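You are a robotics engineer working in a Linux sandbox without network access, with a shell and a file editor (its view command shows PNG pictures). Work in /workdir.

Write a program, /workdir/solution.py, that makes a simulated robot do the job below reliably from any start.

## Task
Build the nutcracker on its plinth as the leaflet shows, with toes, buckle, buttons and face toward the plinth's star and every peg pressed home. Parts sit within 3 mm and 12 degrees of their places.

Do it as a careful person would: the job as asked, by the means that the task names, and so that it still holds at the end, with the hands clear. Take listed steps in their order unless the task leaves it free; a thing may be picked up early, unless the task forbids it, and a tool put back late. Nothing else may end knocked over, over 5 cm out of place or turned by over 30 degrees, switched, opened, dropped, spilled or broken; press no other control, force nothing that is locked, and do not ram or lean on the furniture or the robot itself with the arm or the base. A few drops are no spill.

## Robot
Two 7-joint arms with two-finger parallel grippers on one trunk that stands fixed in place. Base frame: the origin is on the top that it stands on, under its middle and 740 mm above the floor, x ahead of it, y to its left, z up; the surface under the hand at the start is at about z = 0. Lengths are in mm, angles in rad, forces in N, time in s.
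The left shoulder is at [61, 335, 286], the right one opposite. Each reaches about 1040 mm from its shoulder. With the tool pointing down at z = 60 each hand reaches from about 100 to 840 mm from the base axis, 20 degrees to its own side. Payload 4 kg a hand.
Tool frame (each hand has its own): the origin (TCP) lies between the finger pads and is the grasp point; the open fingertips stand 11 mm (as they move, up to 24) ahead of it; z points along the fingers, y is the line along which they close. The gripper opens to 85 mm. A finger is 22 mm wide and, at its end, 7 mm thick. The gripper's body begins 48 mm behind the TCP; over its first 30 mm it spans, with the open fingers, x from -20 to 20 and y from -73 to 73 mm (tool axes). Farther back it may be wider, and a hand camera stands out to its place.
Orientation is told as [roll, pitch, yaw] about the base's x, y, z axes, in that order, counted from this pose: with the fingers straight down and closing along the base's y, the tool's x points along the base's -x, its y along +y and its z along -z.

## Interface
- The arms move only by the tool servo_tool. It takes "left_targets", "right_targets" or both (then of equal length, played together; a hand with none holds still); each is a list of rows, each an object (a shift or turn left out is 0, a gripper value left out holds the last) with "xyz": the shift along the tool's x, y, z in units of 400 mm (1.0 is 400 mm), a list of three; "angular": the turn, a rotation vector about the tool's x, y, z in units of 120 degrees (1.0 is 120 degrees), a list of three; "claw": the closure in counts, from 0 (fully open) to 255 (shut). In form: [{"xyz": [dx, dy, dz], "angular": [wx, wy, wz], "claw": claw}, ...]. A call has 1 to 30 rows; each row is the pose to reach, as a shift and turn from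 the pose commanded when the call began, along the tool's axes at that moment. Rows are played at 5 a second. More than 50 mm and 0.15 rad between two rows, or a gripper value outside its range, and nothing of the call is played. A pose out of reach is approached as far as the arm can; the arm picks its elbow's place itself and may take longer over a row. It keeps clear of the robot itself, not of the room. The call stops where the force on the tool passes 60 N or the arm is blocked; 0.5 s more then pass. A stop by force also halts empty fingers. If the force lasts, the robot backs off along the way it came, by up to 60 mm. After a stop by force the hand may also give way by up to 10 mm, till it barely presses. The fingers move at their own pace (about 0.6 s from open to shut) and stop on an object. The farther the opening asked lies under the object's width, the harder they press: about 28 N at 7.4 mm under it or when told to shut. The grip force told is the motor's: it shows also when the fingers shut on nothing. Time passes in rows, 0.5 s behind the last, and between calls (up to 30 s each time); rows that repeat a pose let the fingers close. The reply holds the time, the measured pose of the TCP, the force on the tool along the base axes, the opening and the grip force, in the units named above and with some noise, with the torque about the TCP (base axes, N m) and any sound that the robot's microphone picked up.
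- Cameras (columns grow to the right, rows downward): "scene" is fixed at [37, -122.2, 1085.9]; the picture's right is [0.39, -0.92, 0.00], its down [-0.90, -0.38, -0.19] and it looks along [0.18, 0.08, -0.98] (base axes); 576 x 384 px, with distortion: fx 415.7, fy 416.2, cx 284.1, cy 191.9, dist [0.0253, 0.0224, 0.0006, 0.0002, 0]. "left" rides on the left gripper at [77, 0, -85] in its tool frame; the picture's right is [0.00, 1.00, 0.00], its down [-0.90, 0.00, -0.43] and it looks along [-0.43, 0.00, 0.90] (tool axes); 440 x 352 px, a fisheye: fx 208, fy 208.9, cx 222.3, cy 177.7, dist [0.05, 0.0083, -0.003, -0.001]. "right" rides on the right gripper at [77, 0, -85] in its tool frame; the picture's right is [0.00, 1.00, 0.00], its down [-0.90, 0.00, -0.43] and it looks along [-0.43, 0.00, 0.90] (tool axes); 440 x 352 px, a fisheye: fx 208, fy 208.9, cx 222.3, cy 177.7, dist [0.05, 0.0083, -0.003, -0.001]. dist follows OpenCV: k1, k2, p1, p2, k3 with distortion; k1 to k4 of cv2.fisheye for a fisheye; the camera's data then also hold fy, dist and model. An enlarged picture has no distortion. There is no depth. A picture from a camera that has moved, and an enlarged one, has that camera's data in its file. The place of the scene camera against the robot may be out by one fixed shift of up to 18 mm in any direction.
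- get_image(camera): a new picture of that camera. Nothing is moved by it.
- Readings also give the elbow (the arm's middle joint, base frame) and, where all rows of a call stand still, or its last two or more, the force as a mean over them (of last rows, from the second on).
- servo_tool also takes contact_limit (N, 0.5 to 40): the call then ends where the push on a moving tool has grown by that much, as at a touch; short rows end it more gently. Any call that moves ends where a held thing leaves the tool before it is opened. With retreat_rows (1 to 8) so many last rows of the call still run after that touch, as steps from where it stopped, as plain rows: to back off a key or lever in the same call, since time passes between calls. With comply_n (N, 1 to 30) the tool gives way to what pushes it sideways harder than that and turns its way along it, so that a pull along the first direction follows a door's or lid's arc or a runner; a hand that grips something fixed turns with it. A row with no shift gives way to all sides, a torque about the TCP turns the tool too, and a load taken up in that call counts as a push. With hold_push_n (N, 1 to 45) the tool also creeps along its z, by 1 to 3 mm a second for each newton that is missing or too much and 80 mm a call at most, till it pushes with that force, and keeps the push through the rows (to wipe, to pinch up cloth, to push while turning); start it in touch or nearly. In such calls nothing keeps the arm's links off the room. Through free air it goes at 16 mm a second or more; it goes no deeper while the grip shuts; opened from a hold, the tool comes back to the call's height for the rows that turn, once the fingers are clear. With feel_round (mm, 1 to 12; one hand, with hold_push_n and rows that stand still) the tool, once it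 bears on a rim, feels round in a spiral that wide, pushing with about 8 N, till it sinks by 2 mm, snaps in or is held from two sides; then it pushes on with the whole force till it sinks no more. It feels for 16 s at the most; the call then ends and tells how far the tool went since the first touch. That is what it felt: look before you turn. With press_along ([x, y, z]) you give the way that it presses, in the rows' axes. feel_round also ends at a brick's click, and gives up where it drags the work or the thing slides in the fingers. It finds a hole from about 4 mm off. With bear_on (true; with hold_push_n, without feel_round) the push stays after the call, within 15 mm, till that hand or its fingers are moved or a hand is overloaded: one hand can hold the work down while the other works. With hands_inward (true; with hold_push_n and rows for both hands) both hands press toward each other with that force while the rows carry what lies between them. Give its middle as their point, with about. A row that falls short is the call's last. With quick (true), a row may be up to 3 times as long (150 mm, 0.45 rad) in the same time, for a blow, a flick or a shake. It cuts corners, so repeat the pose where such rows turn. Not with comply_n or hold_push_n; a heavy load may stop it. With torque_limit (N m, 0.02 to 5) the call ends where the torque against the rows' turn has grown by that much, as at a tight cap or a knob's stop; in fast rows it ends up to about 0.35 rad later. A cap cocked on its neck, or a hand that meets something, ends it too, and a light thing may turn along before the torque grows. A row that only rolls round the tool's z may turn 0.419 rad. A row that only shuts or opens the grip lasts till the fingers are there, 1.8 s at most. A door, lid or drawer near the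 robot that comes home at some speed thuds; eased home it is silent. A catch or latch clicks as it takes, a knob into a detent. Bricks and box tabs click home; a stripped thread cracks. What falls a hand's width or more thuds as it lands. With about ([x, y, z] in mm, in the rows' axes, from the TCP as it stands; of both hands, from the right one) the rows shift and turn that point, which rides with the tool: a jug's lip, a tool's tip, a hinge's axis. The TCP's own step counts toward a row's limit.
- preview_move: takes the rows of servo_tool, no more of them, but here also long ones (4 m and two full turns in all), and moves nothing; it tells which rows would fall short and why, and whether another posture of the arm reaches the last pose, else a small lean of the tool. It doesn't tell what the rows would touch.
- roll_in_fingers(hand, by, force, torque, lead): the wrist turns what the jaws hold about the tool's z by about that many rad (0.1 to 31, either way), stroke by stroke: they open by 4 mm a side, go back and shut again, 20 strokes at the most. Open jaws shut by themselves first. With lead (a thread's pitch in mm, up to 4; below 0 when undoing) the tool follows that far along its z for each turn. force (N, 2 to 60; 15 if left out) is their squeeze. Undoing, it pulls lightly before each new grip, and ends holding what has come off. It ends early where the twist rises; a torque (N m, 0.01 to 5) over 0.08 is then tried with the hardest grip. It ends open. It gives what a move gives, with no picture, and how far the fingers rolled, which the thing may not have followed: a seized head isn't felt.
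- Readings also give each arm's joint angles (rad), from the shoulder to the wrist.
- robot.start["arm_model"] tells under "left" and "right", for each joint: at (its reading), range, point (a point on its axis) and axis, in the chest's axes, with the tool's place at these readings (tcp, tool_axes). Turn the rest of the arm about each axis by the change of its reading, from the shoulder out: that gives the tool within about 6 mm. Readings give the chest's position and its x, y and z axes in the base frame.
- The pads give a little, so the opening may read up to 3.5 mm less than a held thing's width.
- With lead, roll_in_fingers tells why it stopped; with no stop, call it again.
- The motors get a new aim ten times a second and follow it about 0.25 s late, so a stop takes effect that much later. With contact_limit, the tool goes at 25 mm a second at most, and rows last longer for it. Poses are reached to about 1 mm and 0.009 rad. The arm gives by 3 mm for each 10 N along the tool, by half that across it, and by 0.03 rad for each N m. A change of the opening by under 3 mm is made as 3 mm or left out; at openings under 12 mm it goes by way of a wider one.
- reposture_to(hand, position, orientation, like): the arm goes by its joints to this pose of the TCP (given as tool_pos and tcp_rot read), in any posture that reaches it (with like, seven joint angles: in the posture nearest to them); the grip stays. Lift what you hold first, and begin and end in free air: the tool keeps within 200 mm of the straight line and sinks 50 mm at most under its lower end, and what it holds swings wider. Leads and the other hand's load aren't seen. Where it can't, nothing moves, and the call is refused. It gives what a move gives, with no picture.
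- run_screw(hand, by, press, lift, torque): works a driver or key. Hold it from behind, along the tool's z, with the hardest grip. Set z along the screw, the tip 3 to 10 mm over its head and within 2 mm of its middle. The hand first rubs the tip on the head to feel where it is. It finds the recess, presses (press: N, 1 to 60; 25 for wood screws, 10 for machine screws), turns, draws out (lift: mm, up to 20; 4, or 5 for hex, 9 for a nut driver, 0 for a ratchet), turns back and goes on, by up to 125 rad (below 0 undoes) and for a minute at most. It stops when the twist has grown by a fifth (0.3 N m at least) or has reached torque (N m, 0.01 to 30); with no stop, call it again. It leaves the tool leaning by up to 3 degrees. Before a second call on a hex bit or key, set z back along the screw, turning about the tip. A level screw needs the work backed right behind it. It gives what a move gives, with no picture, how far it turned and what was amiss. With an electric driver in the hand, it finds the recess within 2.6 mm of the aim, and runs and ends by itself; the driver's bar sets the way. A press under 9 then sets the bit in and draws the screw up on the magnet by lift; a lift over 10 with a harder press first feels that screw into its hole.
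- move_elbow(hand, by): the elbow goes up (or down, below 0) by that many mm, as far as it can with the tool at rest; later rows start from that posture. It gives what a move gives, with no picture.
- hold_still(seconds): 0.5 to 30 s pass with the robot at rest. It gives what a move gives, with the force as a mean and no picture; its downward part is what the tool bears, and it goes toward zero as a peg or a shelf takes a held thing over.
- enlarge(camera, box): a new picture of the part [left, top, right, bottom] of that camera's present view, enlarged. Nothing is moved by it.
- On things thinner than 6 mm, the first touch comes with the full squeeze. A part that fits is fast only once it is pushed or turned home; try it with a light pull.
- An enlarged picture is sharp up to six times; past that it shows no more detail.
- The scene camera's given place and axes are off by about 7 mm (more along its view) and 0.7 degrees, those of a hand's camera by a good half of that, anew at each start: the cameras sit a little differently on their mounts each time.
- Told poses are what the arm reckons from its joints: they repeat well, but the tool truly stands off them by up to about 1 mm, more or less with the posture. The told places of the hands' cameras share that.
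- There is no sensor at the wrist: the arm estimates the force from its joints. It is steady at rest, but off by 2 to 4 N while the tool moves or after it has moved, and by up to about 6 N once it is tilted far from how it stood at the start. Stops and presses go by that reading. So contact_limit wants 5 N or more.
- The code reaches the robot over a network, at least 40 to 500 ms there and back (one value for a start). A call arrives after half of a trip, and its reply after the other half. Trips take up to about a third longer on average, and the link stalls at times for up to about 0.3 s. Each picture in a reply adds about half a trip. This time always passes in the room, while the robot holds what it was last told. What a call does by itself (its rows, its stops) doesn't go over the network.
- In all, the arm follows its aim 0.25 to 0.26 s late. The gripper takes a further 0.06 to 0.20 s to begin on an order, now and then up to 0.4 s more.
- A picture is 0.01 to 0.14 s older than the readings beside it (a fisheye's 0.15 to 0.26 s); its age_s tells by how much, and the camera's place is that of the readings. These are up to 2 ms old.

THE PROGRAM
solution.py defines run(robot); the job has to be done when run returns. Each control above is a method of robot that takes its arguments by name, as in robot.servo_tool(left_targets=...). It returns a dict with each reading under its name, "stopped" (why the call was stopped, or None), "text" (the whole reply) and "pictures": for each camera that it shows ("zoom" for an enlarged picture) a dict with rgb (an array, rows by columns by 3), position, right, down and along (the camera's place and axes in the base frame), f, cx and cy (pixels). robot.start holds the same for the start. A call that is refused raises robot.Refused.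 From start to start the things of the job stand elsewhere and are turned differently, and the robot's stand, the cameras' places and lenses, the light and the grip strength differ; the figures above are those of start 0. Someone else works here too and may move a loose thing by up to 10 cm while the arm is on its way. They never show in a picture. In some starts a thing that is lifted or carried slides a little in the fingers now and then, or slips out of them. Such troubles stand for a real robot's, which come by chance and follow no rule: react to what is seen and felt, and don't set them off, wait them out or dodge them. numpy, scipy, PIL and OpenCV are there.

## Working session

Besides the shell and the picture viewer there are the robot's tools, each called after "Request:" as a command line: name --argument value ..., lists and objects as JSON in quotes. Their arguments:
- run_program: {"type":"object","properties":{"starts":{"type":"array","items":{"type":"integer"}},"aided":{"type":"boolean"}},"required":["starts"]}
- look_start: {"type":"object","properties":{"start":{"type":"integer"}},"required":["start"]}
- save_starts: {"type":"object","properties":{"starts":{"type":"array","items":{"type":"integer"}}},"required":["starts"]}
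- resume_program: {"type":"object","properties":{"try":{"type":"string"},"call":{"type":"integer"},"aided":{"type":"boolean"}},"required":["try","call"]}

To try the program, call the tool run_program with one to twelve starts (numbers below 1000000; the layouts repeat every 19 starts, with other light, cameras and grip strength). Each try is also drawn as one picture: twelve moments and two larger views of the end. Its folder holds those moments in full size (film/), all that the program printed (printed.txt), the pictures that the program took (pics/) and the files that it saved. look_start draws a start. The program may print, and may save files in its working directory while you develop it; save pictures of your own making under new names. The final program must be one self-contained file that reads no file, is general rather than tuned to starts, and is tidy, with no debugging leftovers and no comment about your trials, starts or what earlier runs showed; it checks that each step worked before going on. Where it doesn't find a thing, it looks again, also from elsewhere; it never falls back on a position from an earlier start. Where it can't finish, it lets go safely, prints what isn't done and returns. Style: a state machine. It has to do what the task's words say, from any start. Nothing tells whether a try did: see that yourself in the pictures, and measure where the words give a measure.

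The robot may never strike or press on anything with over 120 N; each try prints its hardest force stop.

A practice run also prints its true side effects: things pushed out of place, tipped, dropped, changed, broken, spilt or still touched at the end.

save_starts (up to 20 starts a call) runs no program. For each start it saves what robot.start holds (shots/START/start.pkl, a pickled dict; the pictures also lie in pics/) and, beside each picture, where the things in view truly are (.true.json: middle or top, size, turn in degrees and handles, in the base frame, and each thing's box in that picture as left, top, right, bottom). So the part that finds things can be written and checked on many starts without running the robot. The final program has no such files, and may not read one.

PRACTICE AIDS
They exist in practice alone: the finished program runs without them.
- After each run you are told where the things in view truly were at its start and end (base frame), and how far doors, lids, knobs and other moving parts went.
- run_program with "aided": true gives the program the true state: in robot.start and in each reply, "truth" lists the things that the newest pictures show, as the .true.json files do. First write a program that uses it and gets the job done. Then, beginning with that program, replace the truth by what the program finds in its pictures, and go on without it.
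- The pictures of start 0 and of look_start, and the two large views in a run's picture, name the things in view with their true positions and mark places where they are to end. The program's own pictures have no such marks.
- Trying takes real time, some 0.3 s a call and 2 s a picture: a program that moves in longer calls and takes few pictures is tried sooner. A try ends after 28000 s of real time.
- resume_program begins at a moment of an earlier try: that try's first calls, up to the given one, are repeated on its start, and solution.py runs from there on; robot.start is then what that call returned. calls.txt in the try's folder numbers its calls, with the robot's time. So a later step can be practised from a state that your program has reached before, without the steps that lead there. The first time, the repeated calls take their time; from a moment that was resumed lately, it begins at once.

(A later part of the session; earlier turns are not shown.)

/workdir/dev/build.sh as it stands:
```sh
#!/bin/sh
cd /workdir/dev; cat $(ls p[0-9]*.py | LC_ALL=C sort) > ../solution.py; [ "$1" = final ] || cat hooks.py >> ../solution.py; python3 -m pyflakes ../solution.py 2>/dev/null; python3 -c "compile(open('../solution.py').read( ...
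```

```bash
cd /workdir/dev; ./build.sh; cat p7_job.py
```

```text
2558 ../solution.py


# ---------------------------------------------------------------- the job

SETBACKS_ALLOWED = 14       # for each part
SURVEY_SPOTS = ((470, 420), (470, 110), (160, 130), (160, 480))     # for the left hand; mirrored for the right
ALL_ROUND = np.arange(0, 360, 20)
PECKS = [np.vstack([np.zeros(3), ways_up(np.arange(first, 360, 90), [0])[0] * aside])     # where a peg feels
         for first, aside in ((0, 1.1), (45, 1.2), (0, 2.2), (45, 2.2))]                  # for its hole, round by round
LOOSE_FORCES = 5, 8, 12, 12         # the most that a part is pushed with, in the grip and then press by press,
SNAP_FORCES = 22, 28, 38, 45        # if it sits loosely and if it snaps home


class Job:
    """The state machine. Each state is a method that returns the next state, or raises a Setback."""

    def __init__(self, robot):
        self.link = Link(robot)
        self.arms = left, right = [Arm(self.link, hand) for hand in HANDS]
        left.other, right.other = right, left
        self.room = Room(self.arms)
        self.planner, self.random = Planner(self.room), np.random.default_rng(3)
        self.part = self.arm = self.plan = self.seat = self.spot = None
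        self.surveys = self.setbacks = self.presses = self.snaps_before = 0
        self.views = []
        self.surveyed = self.helping = False

    def run(self):
        state = self.survey
        while state and self.setbacks < SETBACKS_ALLOWED:
            try:
                state = state()
            except Setback as setback:
                print(f"{self.part.name if self.part else 'survey'}: {setback}")
                self.setbacks += 1
                state = functools.partial(self.recover, setback)
        self.finish()

    # ---- means that the states share

    def around(self, arm):
        return self.room.obstacles() + arm.other.bodies() + arm.other.held()

    def park(self, arm):
        if arm.parked and gap_between(arm.pose, arm.parked[0])[0] > 5:
            self.helping = False
            arm.travel(self.around(arm), *arm.parked)

    def park_both(self):
        """Parks the arms as far as that can be done; one may have to wait for the other."""
        for arm in self.arms * 2:
            with contextlib.suppress(Setback):
                self.park(arm)

    def make_way(self, arm):
        """Parks the other arm, if need be after this one."""
        try:
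            self.park(arm.other)
        except NoWay:
            self.park(arm)
            self.park(arm.other)

    def travel(self, arm, pose, joints, later=()):
        """Moves an arm through the air. An idle arm that is in its way, now or in later postures, goes first."""
        other, postures = arm.other, np.array([joints, *later])
        if not other.load and min(gaps_at(other.bodies(), arm.chain.forward(postures)[0], arm.balls()).min(),
                                  arm.chain.limb_gaps(other.bodies(), postures).min() + 15) < 30:
            self.make_way(arm)
        try:
            arm.travel(self.around(arm), pose, joints)
        except NoWay:
            if other.load:
                raise
            self.make_way(arm)
            arm.travel(self.around(arm), pose, joints)

    def photograph(self, arm, point, radius):
        return arm.photograph(point, radius).develop(self.room.scene() + arm.held() + arm.other.held(),
                                                     self.room.usual_cast)

    def station(self, arm, point, offsets, costs, subject=None, others=None):
        """Brings an arm's camera to look at a point, from the best of these offsets."""
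        room, parked = self.room, arm.other.bodies(arm.other.parked[1])
        hiders = room.obstacles([room.table, subject]) + (others or arm.other.bodies())
        obstacles = room.obstacles() + (others or (arm.other.bodies() + arm.other.held() if arm.other.load else parked))
        self.travel(arm, *arm.vantage(obstacles, hiders, point, offsets, costs))

    def looks(self, arm, point, radius, distance, elevations, subject=None, unlike=(), along=(0, 0, 0)):
        """Pictures of a point from about these elevations, as many as can be had: each from another side
        than the rest and the views that they are to be unlike, and by choice along a line."""
        views = []
        for wanted in elevations:
            ways, _, elevation = ways_up(ALL_ROUND, np.clip(wanted + np.array([-10, 0, 10, 25]), 15, 88))
            costs = np.abs(elevation - wanted) / 20 + self.random.random(len(ways)) * 0.2 - 2.5 * np.abs(ways @ along)
            for view in [*unlike, *views]:
                costs += np.maximum(65 - degrees_between(ways, view.eye - point), 0) / 12
            with contextlib.suppress(Setback):
                self.station(arm, point, ways * distance, costs, subject)
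                views.append(self.photograph(arm, point, radius))
        return views

    def arm_for(self, point):
        """The arm on a point's side, unless it holds something."""
        arm = self.arms[int(point[1] < 0)]
        return arm.other if arm.load else arm

    def calibrate(self, arm):
        """Finds how the camera sits on its hand, from views of the plinth. Returns the change."""
        figure = self.room.figure
        views = self.looks(arm, figure.centre, 100, 250, (50, 50, 85, 50))
        plinth = Body(figure.shape, figure.pose)
        found, _, twist = fit(views, [plinth], [(5, 5, 1, 0.1, 0.1, 2)], self.room.scene([figure]),
                              (12, 8, 5, 3, 2, 1, 0.6), mount_slack=(5, 0.6))
        if np.sum(found[0, :, 0] > 0.4 * found[0, :, 1]) < 3:
            raise FigureLost("the plinth does not show as it should")
        change = pose_of(twist[:3], turn(twist[3:]))
        arm.mount, arm.calibrated, figure.pose = arm.mount @ change, True, plinth.pose
        return change

    def goal(self, lead=(0, 0, 0)):
        """The tool's pose that puts the held part this far from its seat."""
        return self.room.figure.pose @ shifted(self.spot, lead) @ inverse(self.arm.grip)

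    def offset(self, pose):
        """Where a part at this pose is, counted from its seat, and by how many degrees it is turned from it."""
        seat = self.room.figure.pose @ self.spot
        pose = spun_like(pose, seat) if self.part.symmetric else pose
        return (pose[:3, 3] - seat[:3, 3]) @ self.room.figure.pose[:3, :3], gap_between(pose, seat)[1]

    def height(self):
        """How far the held part is over its seat."""
        return self.offset(self.arm.pose @ self.arm.grip)[0][2]

    def seated(self):
        """Whether the part stands in its seat, home or not."""
        off, turned = self.offset(self.part.body.pose)
        return np.hypot(*off[:2]) < 5 and turned < 10 and abs(off[2]) < self.part.peg_length - 1

    def snapped(self):
        return self.link.snaps > self.snaps_before

    def push(self, home):
        crown = carry(self.room.figure.pose @ self.spot, self.part.crown)
        self.arm.push(home, crown, (SNAP_FORCES if self.part.snaps else LOOSE_FORCES)[self.presses])
        self.arm.relax()

    def call_helper(self, postures):
        """Brings the idle hand's camera to see the seat from the side, clear of the working arm in these postures.
        The staff is seen along the line of the pads, about which it can swing."""
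        arm, part, self.helping = self.arm, self.part, False
        point = carry(self.room.figure.pose @ self.spot, UP * (85 if part.shape is STAFF else 8))
        ghosts = arm.bodies() + arm.held() + [body for joints in postures for body in arm.bodies(joints)]
        tool = arm.chain.forward(postures[0])[0]
        ways, _, elevations = ways_up(ALL_ROUND, (15, 25, 35, 45, 55))
        costs = (np.abs(elevations - 25) / 20 + np.maximum(ways[:, 1] * arm.mirror[1], 0)
                 + ((degrees_between(ways, (tool @ arm.mount)[:3, 3] - point) - 90) / 32) ** 2
                 + 8 * (part.shape is STAFF) * (1 - (unit(ways * (1, 1, 0)) @ tool[:3, 1]) ** 2))
        distances = np.array([[210], [280], [360], [450]])
        with contextlib.suppress(Setback):
            self.station(arm.other, point, (ways * distances[:, None]).reshape(-1, 3),
                         (costs + np.abs(distances - 260) / 130).ravel(), part.body, ghosts)
            self.helping = True
            if arm.other.width < 80:
                arm.other.open_to(85)

    def gauge(self, pose):
        """The pose of the part, expected at this one near its seat, as both cameras show it with the figure."""
        seat, part = self.room.figure.pose @ self.spot, self.part
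        ends = np.concatenate([carry(pose, part.shape.corners), carry(seat, [(0, 0, -35)])])
        point = (ends.min(0) + ends.max(0)) / 2
        radius = np.linalg.norm(ends - point, axis=1).max() + 20
        views = [self.photograph(self.arm, point, radius)]
        if self.helping:
            tip_only = part.shape is STAFF and part.held
            views.append(self.photograph(self.arm.other, *((carry(pose, UP * 15), 100) if tip_only else (point, radius))))
        return self.room.gauge(part, pose, views)

    def gauge_held(self):
        """Measures the held part at the figure. Returns by how much it has moved in the hand (mm, degrees)."""
        arm = self.arm
        pose = self.gauge(arm.pose @ arm.grip)
        if pose is None:
            raise Setback("it does not show in the hand")
        before, arm.grip = arm.grip, inverse(arm.pose) @ pose
        return gap_between(*(grip @ pose_of(self.part.shape.centre) for grip in (before, arm.grip)))

    def approach(self, plan):
        """Puts the open hand round the part as planned, after a last look at it from the way in."""
        room, part, arm, self.arm = self.room, self.part, plan.arm, plan.arm
        self.planner.tried.append((arm, plan.pick.inner))
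        arm.open_to(plan.grasp["width"] + plan.spare)
        self.travel(arm, plan.pick.empty, plan.pick.joints[2], plan.pick.joints)
        arm.enter(backed(plan.pick.inner, plan.grasp["back"] + 10))
        view, scene = self.photograph(arm, part.body.centre, part.shape.radius + 20), room.scene([part.body])
        pose = room.follow(part, part.body.pose, [view], scene)
        sight = unit(part.body.centre - view.eye)
        if pose is None or np.linalg.norm(np.cross(carry(pose, part.shape.centre) - part.body.centre, sight)) > 4:
            raise Setback("it has moved")
        before = part.body.pose
        fit(self.views[1:] + [view, copy.copy(view)], [part.body], [(2, 2, 2, 2, 2, 2)], scene, (3, 2, 1, 0.6), (0.5, 0.1))
        part.body.pose = spun_like(part.body.pose, before) if part.symmetric else part.body.pose
        arm.enter(part.body.pose @ plan.grasp["tool"])

    def let_go(self):
        """Opens the hand and leaves the part where it is."""
        arm, part = self.arm, self.part
        grasp = grasp_held(arm)[0]
        part.body, part.held, arm.load = arm.held()[0], False, None
        away = backed(arm.aim, grasp["back"] + 10)
        arm.way_back = [arm.climb(self.around(arm), away[None], balls_for([grasp["width"] + NARROW_SPARE]))[0][0], away]
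        arm.open_to(grasp["width"] + NARROW_SPARE)
        arm.withdraw()

    def put_away(self):
        """Lowers the held part onto a free spot, or where it is, and lets go."""
        plan = self.planner.putting_away(self.part, self.arm)
        if plan:
            with contextlib.suppress(NoWay):
                self.travel(self.arm, plan.place.loaded, plan.place.joints[1], plan.place.joints)
        self.arm.slide(shifted(self.arm.aim, -UP * 400), 5, contact_limit=7)
        self.let_go()

    # ---- states

    def survey(self):
        """Looks over the whole table and finds the plinth, the boards and the leaflet."""
        room, views = self.room, {}
        self.surveys, self.surveyed, self.helping = self.surveys + 1, False, False
        self.park_both()
        for arm in self.arms:
            arm.floor = TALL_HEIGHT
            arm.parked = arm.parked or arm.vantage(room.obstacles(), [], arm.mirror * (330, 400, 0),
                                                   ways_up((150, 180, 210), (70, 80))[0] * 520, np.zeros(6))
        for arm in self.arms:
            spots = np.c_[SURVEY_SPOTS + self.random.normal(0, 40, (4, 2)) * (self.surveys > 1), np.zeros(4)]
            views[arm] = [view for spot in spots * arm.mirror if not arm.load
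                          for view in self.looks(arm, spot, 270, 480, [78 if self.surveys % 2 else 62])]
        self.views = sum(views.values(), [])
        if len(self.views) < 3:
            raise Setback("the table cannot be looked over")
        if not room.figure:
            room.measure_table(self.views)
        if not room.find_figure(self.views):
            raise FigureLost("the plinth was not found")
        room.find_furniture(self.views)
        if not room.leaflet or len(room.boards) < 2:
            raise FigureLost("the boards and the leaflet were not all found")
        room.presume_staff()
        for arm in self.arms:
            arm.floor = LOOSE_HEIGHT
        for arm in self.arms[::-1]:
            change = np.eye(4) if arm.calibrated else self.calibrate(arm)
            for view in views[arm]:
                view.pose = view.pose @ change
        return self.take_stock

    def take_stock(self):
        """Looks over the boards and finds the loose parts."""
        room = self.room
        for board in room.boards:
            self.views += self.looks(self.arm_for(board.centre), board.centre * (1, 1, 0) + UP * 40, 190, 400, (52, 52))
            room.refit_board(board, self.views)
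        room.find_parts(self.views, [part for part in room.parts if not part.home and not part.held])
        self.surveyed = True
        return self.choose

    def choose(self):
        """Takes up the first part that is not home."""
        part = self.room.next_part()
        if part is not self.part:
            self.part, self.setbacks, self.snaps_before, self.planner.tried = part, 0, self.link.snaps, []
        return part and (self.inspect if part.held else self.locate)

    def locate(self):
        """Looks closely at the part till its pose is certain, and at what lies next to it."""
        room, part, self.helping = self.room, self.part, False
        if not part.body:
            part.not_at = []
            raise Setback("it was not found")
        centre, size = part.body.centre, part.shape.radius
        arm, distance = self.arm_for(centre), 200 + size
        self.arm, self.presses = arm, 0
        self.views, margin = self.looks(arm, centre, size + 105, distance + 30, [65], part.body), None
        if not self.views:
            self.park_both()
            self.views = self.looks(arm, centre, size + 105, distance + 90, [65], part.body)
        trial = self.views and room.best_trial(part, self.views, centre, 125, 0.5)
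        part.body = trial.body if trial else part.body
        for _ in range(3 if trial else 0):
            front = part.body.pose[:3, 1] * (not part.symmetric)
            self.views += self.looks(arm, part.body.centre, size + 35, distance, [50], part.body, self.views, front)
            margin = room.pin_down(part, self.views, part.body.centre, 40)
            if margin is None or margin > 700:
                break
        if margin is None:
            part.body, part.not_at = None, part.not_at[-1:] + [centre]
            raise Setback("it is not where it was seen")
        for self.seat in part.seats:
            self.spot = pose_of(self.seat)
            if self.seated():
                return self.verify
        near = [other for other in room.parts if other is not part and not other.home and (
            not other.body or np.linalg.norm(other.body.centre - centre) < 190)]
        room.update_about(self.views, near, centre)
        return self.pick

    def pick(self):
        """Takes the part and lifts it into free air."""
        part, plan = self.part, self.planner.plan(self.part, self.arms)
        if not plan or plan.cost > 16:
            plan = cheapest([plan, self.planner.freeing(part, self.arms)])
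        if not plan:
            return self.rake
        arm, grasp = plan.arm, plan.grasp
        self.approach(plan)
        arm.open_to(0)
        if not max(0 if grasp["rough"] else grasp["width"] - 5, 3) < arm.width < grasp["width"] + 3:
            arm.open_to(grasp["width"] + plan.spare)
            raise Setback("the fingers did not close on it")
        arm.load, arm.held_width, part.held = part.shape, arm.width + np.clip(grasp["width"] - arm.width, 1, 3.5), True
        arm.grip = inverse(arm.pose) @ part.body.pose
        arm.grip[1, 3] = inverse(grasp["tool"])[1, 3] + grasp["aside"]
        top = arm.climb(self.around(arm), arm.aim[None], arm.balls()[None])[0][0]
        arm.way_back = [top]
        arm.go(shifted(arm.aim, UP * 14), 4)
        arm.go(top, CARRY_STEP)
        arm.way_back = []
        return self.set_aside if grasp["rough"] else self.inspect

    def rake(self):
        """Slowly draws the part out of a narrow place with one finger, to take it where there is room."""
        plan = self.planner.raking(self.part, self.arms)
        if not plan:
            raise Setback("no grasp suits")
        arm = plan.arm
        self.setbacks += 1
        self.approach(plan)
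        arm.slide(shifted(arm.aim, arm.aim[:3, 1] * RAKE_LENGTH), 2, contact_limit=7)
        arm.way_back += [backed(arm.aim, plan.grasp["back"] + 10), shifted(arm.aim, arm.aim[:3, 1] * -2)]
        arm.withdraw()
        return self.locate

    def inspect(self):
        """Measures how the part sits in the hand."""
        arm, part = self.arm, self.part
        held = arm.held()[0]
        pose = self.room.follow(part, held.pose, [self.photograph(arm, held.centre, part.shape.radius + 15)],
                                self.room.scene())
        if pose is not None:
            arm.grip = inverse(arm.pose) @ pose
        return self.carry

    def carry(self):
        """Brings the part over its seat, or over a place to lay it down."""
        arm = self.arm
        self.plan = plan = self.planner.plan(self.part, self.arms)
        if not plan:
            return self.set_aside
        if plan.goal.seat:
            self.seat, self.spot = plan.goal.seat, inverse(self.room.figure.pose) @ plan.goal.pose
            self.call_helper(plan.place.joints)
        self.travel(arm, plan.place.loaded, plan.place.joints[1], plan.place.joints)
        return self.align if plan.goal.seat else self.lay_down

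    def lay_down(self):
        """Lays the part down to take it anew."""
        arm, inner = self.arm, self.plan.place.inner
        self.setbacks += 1
        arm.enter(shifted(inner, self.plan.goal.lead))
        arm.slide(shifted(inner, -UP * 1.5), 2, contact_limit=6)
        arm.relax()
        self.let_go()
        return self.locate

    def set_aside(self):
        """Puts the part down anyhow, to take it anew."""
        self.setbacks += 1
        self.put_away()
        return self.locate

    def align(self):
        """Lowers the part to just over its seat, measuring on the way."""
        arm, figure = self.arm, self.room.figure.pose
        if not self.helping:
            self.call_helper(self.plan.place.joints)
        slid, turned = self.gauge_held()
        if slid > 6 or turned > 8 or gap_between(figure, self.room.figure.pose)[0] > 8:
            self.setbacks += 1
            return self.carry
        for lead in self.part.leads:
            arm.enter(self.goal(lead))
            for _ in range(3):
                self.gauge_held()
                off, turned = self.offset(arm.pose @ arm.grip)
                if np.linalg.norm((off - lead)[:2]) > 7:
                    raise Setback("it has slid in the hand")
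                arm.enter(self.goal(lead))
                if np.linalg.norm(off - lead) < 2 and turned < 2:
                    break
        return self.insert

    def insert(self):
        """Feels for the hole with the peg, and pushes the part home as far as the grip will.
        A peg that has been pushed in is never pulled back, as the figure would come along."""
        arm, length = self.arm, self.part.peg_length
        arm.way_back.append(self.goal(UP * (length + 4)))
        for asides in PECKS:
            for aside in asides:
                arm.slide(self.goal(aside + UP * (length + 3)), 4, contact_limit=9)
                for _ in range(2):
                    if self.height() > length + 0.5:
                        arm.slide(self.goal(aside), 2, contact_limit=7)
                if self.height() < length - (2.3 if self.part.snaps else 5):
                    self.push(self.goal(aside))
                    self.let_go()
                    return self.verify
                arm.slide(self.goal(aside + UP * (length + 3)), 4)
            self.gauge_held()
        raise Setback("the peg does not find its hole")

    def verify(self):
        """Looks whether the part is home."""
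        part = self.part
        if not self.helping:
            self.call_helper([self.arm.joints])
        pose = self.gauge(part.body.pose)
        if pose is not None:
            part.body.pose = pose
        if not self.snapped() and (pose is None or not self.seated()):
            raise Setback("it does not stand in its seat")
        off, turned = self.offset(part.body.pose)
        proud, askew = pose is not None and off[2] > 1.2, part.crown_peg and turned > 6 and self.presses < 3
        if askew or ((proud and not self.presses) if self.snapped() else proud or (part.snaps and self.presses < 2)):
            return self.press
        self.room.fix(part, self.seat)
        return self.choose

    def press(self):
        """Presses the part home with the fingertips, which hold a leg by its upper peg and turn it straight."""
        part, opening = self.part, self.part.crown_peg and self.part.crown_peg + NARROW_SPARE
        if self.presses == len(SNAP_FORCES) - 1:
            raise Setback("it does not go home")
        self.presses += 1
        choices = [(*self.planner.pressing(part, arm, opening), arm) for arm in (self.arm, self.arm.other)]
        cost, inner, outer, joints, arm = min(choices, key=lambda choice: choice[0] + 3 * (choice[-1] is not self.arm))
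        if np.isinf(cost):
            raise Setback("there is no room to press it")
        self.arm, self.helping, home = arm, self.helping and arm is self.arm, self.room.figure.pose @ self.spot
        arm.open_to(opening)
        self.travel(arm, outer, joints[1], joints)
        arm.enter(shifted(inner, UP * 3))
        arm.way_back.append(arm.aim)
        arm.open_to(0)
        straight = spun_like(part.body.pose, home)
        self.push(shifted(straight @ inverse(part.body.pose) @ inner, carry(home, part.crown) - carry(straight, part.crown)))
        arm.open_to(opening)
        arm.withdraw()
        part.body.pose = home
        return self.verify

    def recover(self, setback):
        """Brings the hands back into free air and takes the work up again from what is known."""
        part = self.part
        for arm in self.arms:
            arm.withdraw()
            if arm.emptied():
                centre = arm.held()[0].centre
                part.body.pose = shifted(part.body.pose, (centre - part.body.centre) * (1, 1, 0))
                arm.load, part.held = None, False
        if isinstance(setback, FigureLost) or not self.surveyed or not part.body:
            return self.survey
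        return self.set_aside if part.held and self.setbacks % 5 == 4 else self.choose

    def finish(self):
        """Leaves the hands empty and clear, and tells what is not done."""
        for arm in self.arms:
            with contextlib.suppress(Setback):
                arm.withdraw()
                if arm.load:
                    self.put_away()
        self.park_both()
        undone = [part.name for part in self.room.parts if not part.home]
        print("Not done: " + ", ".join(undone) if undone else "The nutcracker is built.")


def run(robot):
    Job(robot).run()
```

```bash
cd /workdir/dev; cat p5_room.py
```

```text
# ---------------------------------------------------------------- the parts and the room

class Part:
    """A part of the nutcracker: its seats on the plinth, the stops on its way there, whether it snaps home,
    and its crown, where it is pressed, with the width of what stands up from there between the fingers."""

    def __init__(self, name, shape, seats, crown, peg_length=10.0, leads=((0, 0, 22),), snaps=True,
                 symmetric=False, crown_peg=0.0):
        self.name, self.shape, self.seats, self.snaps, self.symmetric = name, shape, seats, snaps, symmetric
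        self.crown, self.crown_peg = np.array(crown, float), crown_peg
        self.peg_length, self.leads = peg_length, np.array(leads, float)
        self.body, self.held, self.home, self.not_at = None, False, False, []


def list_parts():
    """The parts in the leaflet's order. The legs share their seats."""
    feet = [(-13, 12, 24), (13, 12, 24)]
    return [
        Part("first leg", LEG, feet, (0, 0, 62), crown_peg=8),
        Part("second leg", LEG, feet, (0, 0, 62), crown_peg=8),
        Part("drum", DRUM, [(44, -22, 24)], (0, 0, 26), symmetric=True),
        Part("waist", WAIST, [(0, 12, 86)], (0, 0, 26), snaps=False),
        Part("coat", COAT, [(0, 12, 112)], (0, 0, 48)),
        Part("straight arm", STRAIGHT_ARM, [(23, 12, 160)], (1, 0, 6), 11.5, [(4, 0, 23)], snaps=False),
        Part("bent arm", BENT_ARM, [(-23, 12, 160)], (-1, 0, 6), 11.5, [(-4, 0, 23)], snaps=False),
        Part("head", HEAD, [(0, 12, 160)], (0, 0, 40)),
        Part("hat", HAT, [(0, 12, 200)], (0, 0, 42), symmetric=True),
        Part("plume", PLUME, [(0, 12, 242)], (0, 0, 27), 9, symmetric=True),
        Part("staff", STAFF, [(-41, -15, 24)], (0, 0, 174), 12, [(0, 0, 128), (0, 0, 22)], snaps=False, symmetric=True),
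    ]


def slab(paint, xs, ys, zs):
    return Body(Shape([block(paint, xs, ys, zs)]), np.eye(4))


def apart(points, spots):
    """Whether the points lie well away from all these spots."""
    return np.all(np.linalg.norm((points - np.reshape(spots, (-1, 1, 3)))[..., :2], axis=-1) > 30, 0)


def grid_over(xs, ys, step, z=0.0):
    x, y = np.meshgrid(np.arange(*xs, step), np.arange(*ys, step), indexing="ij")
    return np.stack([x, y, np.full(x.shape, z)], -1)


class Room:
    """What is known of the table and all that is on it."""

    def __init__(self, arms):
        self.parts, self.figure, self.leaflet, self.boards = list_parts(), None, None, []
        self.set_table(np.array([(-50.0, 650.0), (-550.0, 550.0)]))
        self.posts = [Body(POLE, np.eye(4))] + [Body(ARM_BASE, pose_of(arm.chain.shoulder * (1, 1, 0))) for arm in arms]
        self.usual_cast = np.zeros(3)

    def set_table(self, extent):
        """Takes it that walls stand at the table's far edge and sides."""
        self.extent, self.table = extent, slab("table", *extent, (-40, 0))
        (_, back), (right, left), wide = *extent, (-1500, 1500)
        self.walls = [slab("paper", xs, ys, (-40, 2000)) for xs, ys in (
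            ((back - 8, 1500), wide), (wide, (left - 8, 1500)), (wide, (-1500, right + 8)))]

    def scene(self, without=()):
        """The bodies that show in pictures."""
        things = [self.leaflet, *self.boards, self.figure, *(part.body for part in self.parts if not part.held)]
        return [self.table, *self.posts, *(thing for thing in things if thing and thing not in without)]

    def obstacles(self, without=()):
        return self.scene(without) + self.walls

    def next_part(self):
        return next((part for part in self.parts if not part.home), None)

    def fix(self, part, seat):
        """Makes a part one with the figure."""
        self.figure.shape = self.figure.shape.joined(part.shape, seat)
        part.body, part.home = None, True
        part.seats.remove(seat)

    def top_under(self, points):
        """The height of the table, board or plinth under each point."""
        height = np.zeros(points.shape[:-1])
        for body in [*self.boards, self.figure]:
            centre, half, _ = body.shape.bulks[0]
            over = np.all(np.abs((points - body.pose[:3, 3]) @ body.pose[:3, :2]) < half[:2], -1)
            height[over] = centre[2] + half[2]
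        return height

    def settle(self, shape, poses):
        """The poses, raised or lowered till the shape about rests on what is under it.
        Those in which it would stand on end are put out of sight."""
        points = carry(poses, shape.skin(200)[0])
        tops = self.top_under(points)
        sunk = (tops - points[..., 2]).max(1)
        rise = sunk - np.clip(sunk, -4, 2)
        headroom = tops.max(1) + resting_heights(shape).max() + 10 - carry(poses, shape.centre)[:, 2]
        return shifted(poses, UP * np.where(rise < headroom, rise, -500)[:, None])

    def stands(self, part):
        """The poses in which the boards' holes and rack, or its seat, may hold a part upright."""
        shape, spins, stands = part.shape, pose_of(rot=turn_about("z", np.arange(0, 360, 15))), []
        for board in self.boards:
            with_rack = board.shape is HEAD_BOARD
            if shape in (LEG, DRUM, HEAD, HAT, PLUME):
                stands += [board.pose @ pose_of((*at, 15)) @ spins for at in (HEAD_HOLES if with_rack else BODY_HOLES)]
            elif shape is COAT and not with_rack:
                stands.append(board.pose @ pose_of((70, 50, 15)) @ spins[::12])
            elif shape is STAFF and with_rack:
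                stands.append(board.pose @ pose_of((95, 60, 15)) @ spins)
            elif shape in (STRAIGHT_ARM, BENT_ARM) and with_rack:
                near, far = (-21, -69) if shape is STRAIGHT_ARM else (-69, -21)
                stands.append(board.pose @ pose_of([(near, 60, 73), (far, 60, 73)]) @ spins[::12])
        if part is self.next_part():
            stands += [self.figure.pose @ pose_of(seat + UP * up) @ spins for seat in part.seats for up in (0, 6)]
        return np.concatenate(stands + [np.zeros((0, 4, 4))])

    def presume_staff(self):
        """Till the staff is seen, or missed there, the hands keep clear of it as if it stood in its block."""
        staff = self.parts[-1]
        body = Body(STAFF, self.stands(staff)[0])
        if not staff.body and not staff.home and apart(body.centre[None], staff.not_at)[0]:
            staff.body = body

    def measure_table(self, views):
        """Finds the pictures' usual colour cast, and the table's edges."""
        middle = [slab("table", (80, 420), (-480, 480), (-30, 0))]
        self.usual_cast = colour_cast(np.concatenate([view.bare_tones(middle) for view in views]), np.zeros(3))
        ground = grid_over((-50, 1000), (-900, 900), 10)
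        bare = np.zeros(ground.shape[:2], bool)
        for view in views:
            pixels = view.develop(self.scene(), self.usual_cast).project(ground)
            bare |= view.inside(pixels, 2) & (view.chance_at(pixels, PAINT["table"]) > 0.7)
        labels = cv2.connectedComponents(cv2.morphologyEx(np.uint8(bare), cv2.MORPH_OPEN, np.ones((4, 4), np.uint8)))[1]
        sizes = np.bincount(labels.ravel())
        bare = (labels > 0) & (sizes[labels] > sizes[1:].max() / 5)
        xs, ys = ground[bare.sum(1) > 12, 0, 0], ground[0, bare.sum(0) > 12, 1]
        self.set_table(np.array([(xs.min(), xs.max() + 5), (ys.min() - 5, ys.max() + 5)]))

    def find_large(self, views, shape, step, turns, least=1.0):
        """The best pose of a large thing that stands on the table, or None."""
        witness = Witness(views, self.scene())
        seeds = pose_of(grid_over(*self.extent, step).reshape(-1, 1, 3), turns).reshape(-1, 4, 4)
        poses, scores = witness.search(shape, seeds, np.array([step, step, 0, 0, 0, 12]) * 0.6, rounds=12)
        shown = witness.weigh(shape, poses[:1], 700)[1][0]
        return poses[0] if scores[0] > least * max(shown, 7000) else None

    def find_figure(self, views):
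        """Finds the plinth with what is built on it; a bare one is told end from end by its holes."""
        shape, before, self.figure = self.figure.shape if self.figure else PLINTH, self.figure, None
        pose = self.find_large(views, shape, 25, turn_about("z", np.arange(0, 360, 20)), 0.5)
        if pose is None:
            self.figure = before
        elif shape is PLINTH:
            self.figure = self.best_by_holes(views, pose, [(PLINTH, 24, PLINTH_HOLES)])
        else:
            poses = [pose, pose @ pose_of(rot=turn_about("z", 180))]
            witness, slack = Witness(views, self.scene()), (6, 6, 0.3, 0.05, 0.05, 5)
            self.figure = max((judge(witness, self.scene(), shape, pose, slack) for pose in poses),
                              key=lambda trial: trial.score).body
        return pose is not None

    def find_furniture(self, views):
        if not self.leaflet:
            pose = self.find_large(views, LEAFLET, 40, turn_about("z", np.arange(-150, -29, 15)) @ LEAFLET_LEAN, 0.2)
            if pose is not None:
                leaflet = Body(LEAFLET, pose)
                fit([copy.copy(view) for view in views], [leaflet], [(15, 15, 2, 0.5, 0.5, 4)], self.scene(),
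                    (25, 16, 10, 6, 3), (3, 0.1))
                self.leaflet = leaflet
        kinds = [(BODY_BOARD, 15, BODY_HOLES), (HEAD_BOARD, 15, HEAD_HOLES + ((95, 60), (-90, 60), (0, 60)))]
        for _ in range(2 - len(self.boards)):
            pose = self.find_large(views, BODY_BOARD, 40, turn_about("z", np.arange(0, 180, 15)))
            if pose is not None:
                left = [kind for kind in kinds if all(kind[0] is not board.shape for board in self.boards)]
                self.boards.append(self.best_by_holes(views, pose, left))

    def best_by_holes(self, views, pose, kinds):
        """Of these shapes at a pose or half a turn from it, the one whose holes do not show its paint."""
        plain = Body(Shape(kinds[0][0].solids[:1]), pose)
        seeing = [copy.copy(view) for view in views if view.inside(view.project(plain.centre), -120)]
        fit(seeing, [plain], [(8, 8, 0.1, 0.01, 0.01, 4)], self.scene(), (12, 8, 5, 3, 2), (4, 0.1))
        choices = []
        for (shape, top, holes), spin in itertools.product(kinds, (0, 180)):
            body, marks = Body(shape, plain.pose @ pose_of(rot=turn_about("z", spin))), []
            points = carry(body.pose, np.c_[holes, np.full(len(holes), top)][:, None] + grid_over((-3, 4), (-3, 4), 3).reshape(-1, 3))
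            for view in seeing:
                pixels = view.project(points)
                shows = view.inside(pixels[:, 4]) & np.isinf(view.cast(view.hiders + self.posts, pixels[:, 4])[0])
                marks += list(np.maximum(1 - view.chance_at(pixels, plain.shape.solids[0].paint),
                                         view.chance_at(pixels, PAINT["hole"])).max(1)[shows] - 0.6)
            choices.append((sum(marks), body))
        return max(choices, key=lambda choice: choice[0])[1]

    def find_part(self, part, views, around=(0, 0, 0), within=np.inf, closely=False, shunned=()):
        """The likeliest poses of a part, anywhere or near a point but away from shunned spots,
        their scores and the mean score by area."""
        shape, witness = part.shape, Witness(views, self.scene([part.body]))
        paints = np.bincount(shape.skin(200)[2], minlength=len(PAINTS))
        places, stands = grid_over(*self.extent, np.clip(shape.radius / 3, 6, 10)).reshape(-1, 3), self.stands(part)

        def wanted(points):
            return apart(points, shunned) & (np.linalg.norm((points - around)[:, :2], axis=1) < within)

        places, stands = places[wanted(places)], stands[wanted(carry(stands, shape.centre))]
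        places = places[clearance([self.leaflet, *self.walls, *self.posts], places[:, None] + UP * 10, 0) > 10 * (not closely)]
        places[:, 2] = self.top_under(places)
        turns, heights = resting_turns(shape), resting_heights(shape)
        places = places[witness.standing_out(places + UP * heights.min(), np.nonzero(paints > 20)[0])]
        found = []
        if len(places):
            seeds = shifted(poses_at(shape, places, turns), UP * np.tile(heights, len(places))[:, None])
            found.append(witness.search(shape, seeds, np.array([4, 4, 2, 14, 14, 14]), 24 if closely else 12,
                                        self.settle, 12 if closely else 8))
        if part.body and np.isfinite(within) and not shunned:
            found.append(witness.search(shape, part.body.pose[None], np.array([2, 2, 2, 5, 5, 5]), rounds=8))
        if len(stands):
            poses, scores = witness.search(shape, stands, np.array([1.5, 1.5, 0.7, 0.7, 0.7, 4]), 8, rounds=8)
            found.append((poses, scores * 1.08))
        if not found:
            return np.zeros((0, 4, 4)), np.zeros(0), 0.0
        poses, scores = (np.concatenate(column) for column in zip(*found))
        poses, scores = poses[np.argsort(-scores)], -np.sort(-scores)
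        return poses, scores, scores[0] / max(witness.weigh(shape, poses[:1], 700)[1][0], shape.skin(200)[3] * 25)

    def find_parts(self, views, parts):
        """Roughly finds parts, the large ones first, and each once more with the others known."""
        for part in parts:
            part.body = None
        for part in sorted(parts, key=lambda part: -part.shape.skin(200)[3]) * 2:
            poses, _, quality = self.find_part(part, views, shunned=part.not_at)
            part.body = Body(part.shape, poses[0]) if quality > 0.6 else None
        self.presume_staff()

    def refit_board(self, board, views):
        fit([copy.copy(view) for view in views], [board], [(4, 4, 0.3, 0.02, 0.02, 1)], self.scene([board]),
            (8, 5, 3, 2, 1), (0.5, 0.1))

    def update_about(self, views, parts, point):
        """Corrects the poses of the boards and of these parts from close views of a point."""
        for board in self.boards:
            if clearance([board], point[None, None], 0)[0] < FAR:
                self.refit_board(board, views)
        for part in parts:
            poses, _, quality = self.find_part(part, views, part.body.centre if part.body else point, 40 if part.body else 130)
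            if quality > 1.5:
                trial = judge(Witness(views, self.scene([part.body])), self.scene([part.body]), part.shape, poses[0])
                part.body = trial.body if trial.share > 0.55 else part.body

    def sinking(self, body):
        """How deep a body lies in the table or a board, but for a peg in a hole."""
        points = carry(body.pose, body.shape.skin(200)[0])
        if body.pose[2, 2] > 0.99 and points[:, 2].min() > 0:
            return 0.0
        return max((self.top_under(points) - points[:, 2]).max(), 0.0)

    def merit(self, trial):
        return trial.score - 150 * max(self.sinking(trial.body) - 2, 0)

    def best_trial(self, part, views, around, within, least):
        """A part's likeliest pose near a point, fitted by its edges, or None if its paints are too faint.
        A glare or a shadow, which has the paints but not the edges, is passed over."""
        scene, trials = self.scene([part.body]), []
        witness = Witness(views, scene)
        while len(trials) < 3 and all(trial.share < 0.3 for trial in trials):
            poses, scores, quality = self.find_part(part, views, around, within, True,
                                                    [trial.body.centre for trial in trials])
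            if quality < least:
                break
            poses = poses[distinct(part.shape, poses, scores, 4, 3)]
            trials.append(max((judge(witness, scene, part.shape, pose) for pose in poses), key=self.merit))
        return max(trials, key=lambda trial: trial.share, default=None)

    def pin_down(self, part, views, around, within):
        """Finds a part's exact pose in close views. Returns by how much it beats the same pose
        upside down or back to front, or None if the part is not there."""
        best, scene = self.best_trial(part, views, around, within, 1.0), self.scene([part.body])
        if not best:
            return None
        witness, middle = Witness(views, scene), pose_of(UP * part.shape.bulks[0][0][2])
        halves = [turn_about(axis, 180) for axis in ("x" if part.symmetric else "xyz")]
        spins = [] if part.symmetric else list(turn_about("z", (45, 90, 135, 225, 270, 315)))
        for _ in range(3):
            rivals = [judge(witness, scene, part.shape, best.body.pose @ middle @ pose_of(rot=rot) @ inverse(middle))
                      for rot in halves + spins]
            margin = self.merit(best) - max(map(self.merit, rivals[:len(halves)]))
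            if self.merit(best) >= max(map(self.merit, rivals)):
                break
            best = max(rivals, key=self.merit)
        if best.share < 0.45 or best.quality < 1.0:
            return None
        part.body = best.body
        return margin

    def follow(self, part, pose, views, scene):
        """The pose of a part that should be at this one but may have slid, or None if it is not there."""
        shape, witness = part.shape, Witness(views, scene)
        best = judge(witness, scene, shape, pose, (2.5, 2.5, 2.5, 4, 4, 4))
        if best.share < 0.7:
            steps = np.random.default_rng(0).normal(size=(1500, 6)) * (7, 7, 7, 0.2, 0.2, 0.2)
            poses, scores = witness.search(shape, nudged(pose, steps, carry(pose, shape.centre)),
                                           np.array([3, 3, 3, 8, 8, 8]))
            trials = [judge(witness, scene, shape, other) for other in poses[distinct(shape, poses, scores, 4, 3)]]
            better = [trial for trial in trials if trial.hits > 1.15 * best.hits + 8 and trial.share > max(best.share, 0.45)]
            best = max(better, key=lambda trial: trial.score, default=best)
        if best.share < 0.36 or best.share + best.quality / 5 < 0.2:
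            return None
        return spun_like(best.body.pose, pose) if part.symmetric else best.body.pose

    def gauge(self, part, pose, views):
        """Fits the figure and a part at it in the same views, as the hand that took the first one reckons.
        Returns the part's pose, or None if it is not there."""
        scene = self.scene([self.figure, part.body])
        for view, doubt in zip(views, (0.4, 2.0)):
            view.doubt = doubt
        figure, body = Body(self.figure.shape, self.figure.pose), Body(part.shape, pose)
        hits, count = fit(views, [figure], [(4, 4, 1, 0.3, 0.3, 3)], scene + [body], (8, 5, 3, 2, 1), (1, 0.15))[0][0].sum(0)
        if hits < 0.3 * count + 20:
            raise FigureLost("the figure is not where it was")
        body.pose = self.follow(part, pose, views, scene + [figure])
        if body.pose is None:
            return None
        fit(views, [figure, body], [(1, 1, 1, 0.3, 0.3, 1), (2, 2, 2, 3, 3, 3)], scene, (2, 1, 0.6), (0.6, 0.1))
        self.figure.pose = figure.pose
        return spun_like(body.pose, pose) if part.symmetric else body.pose
```

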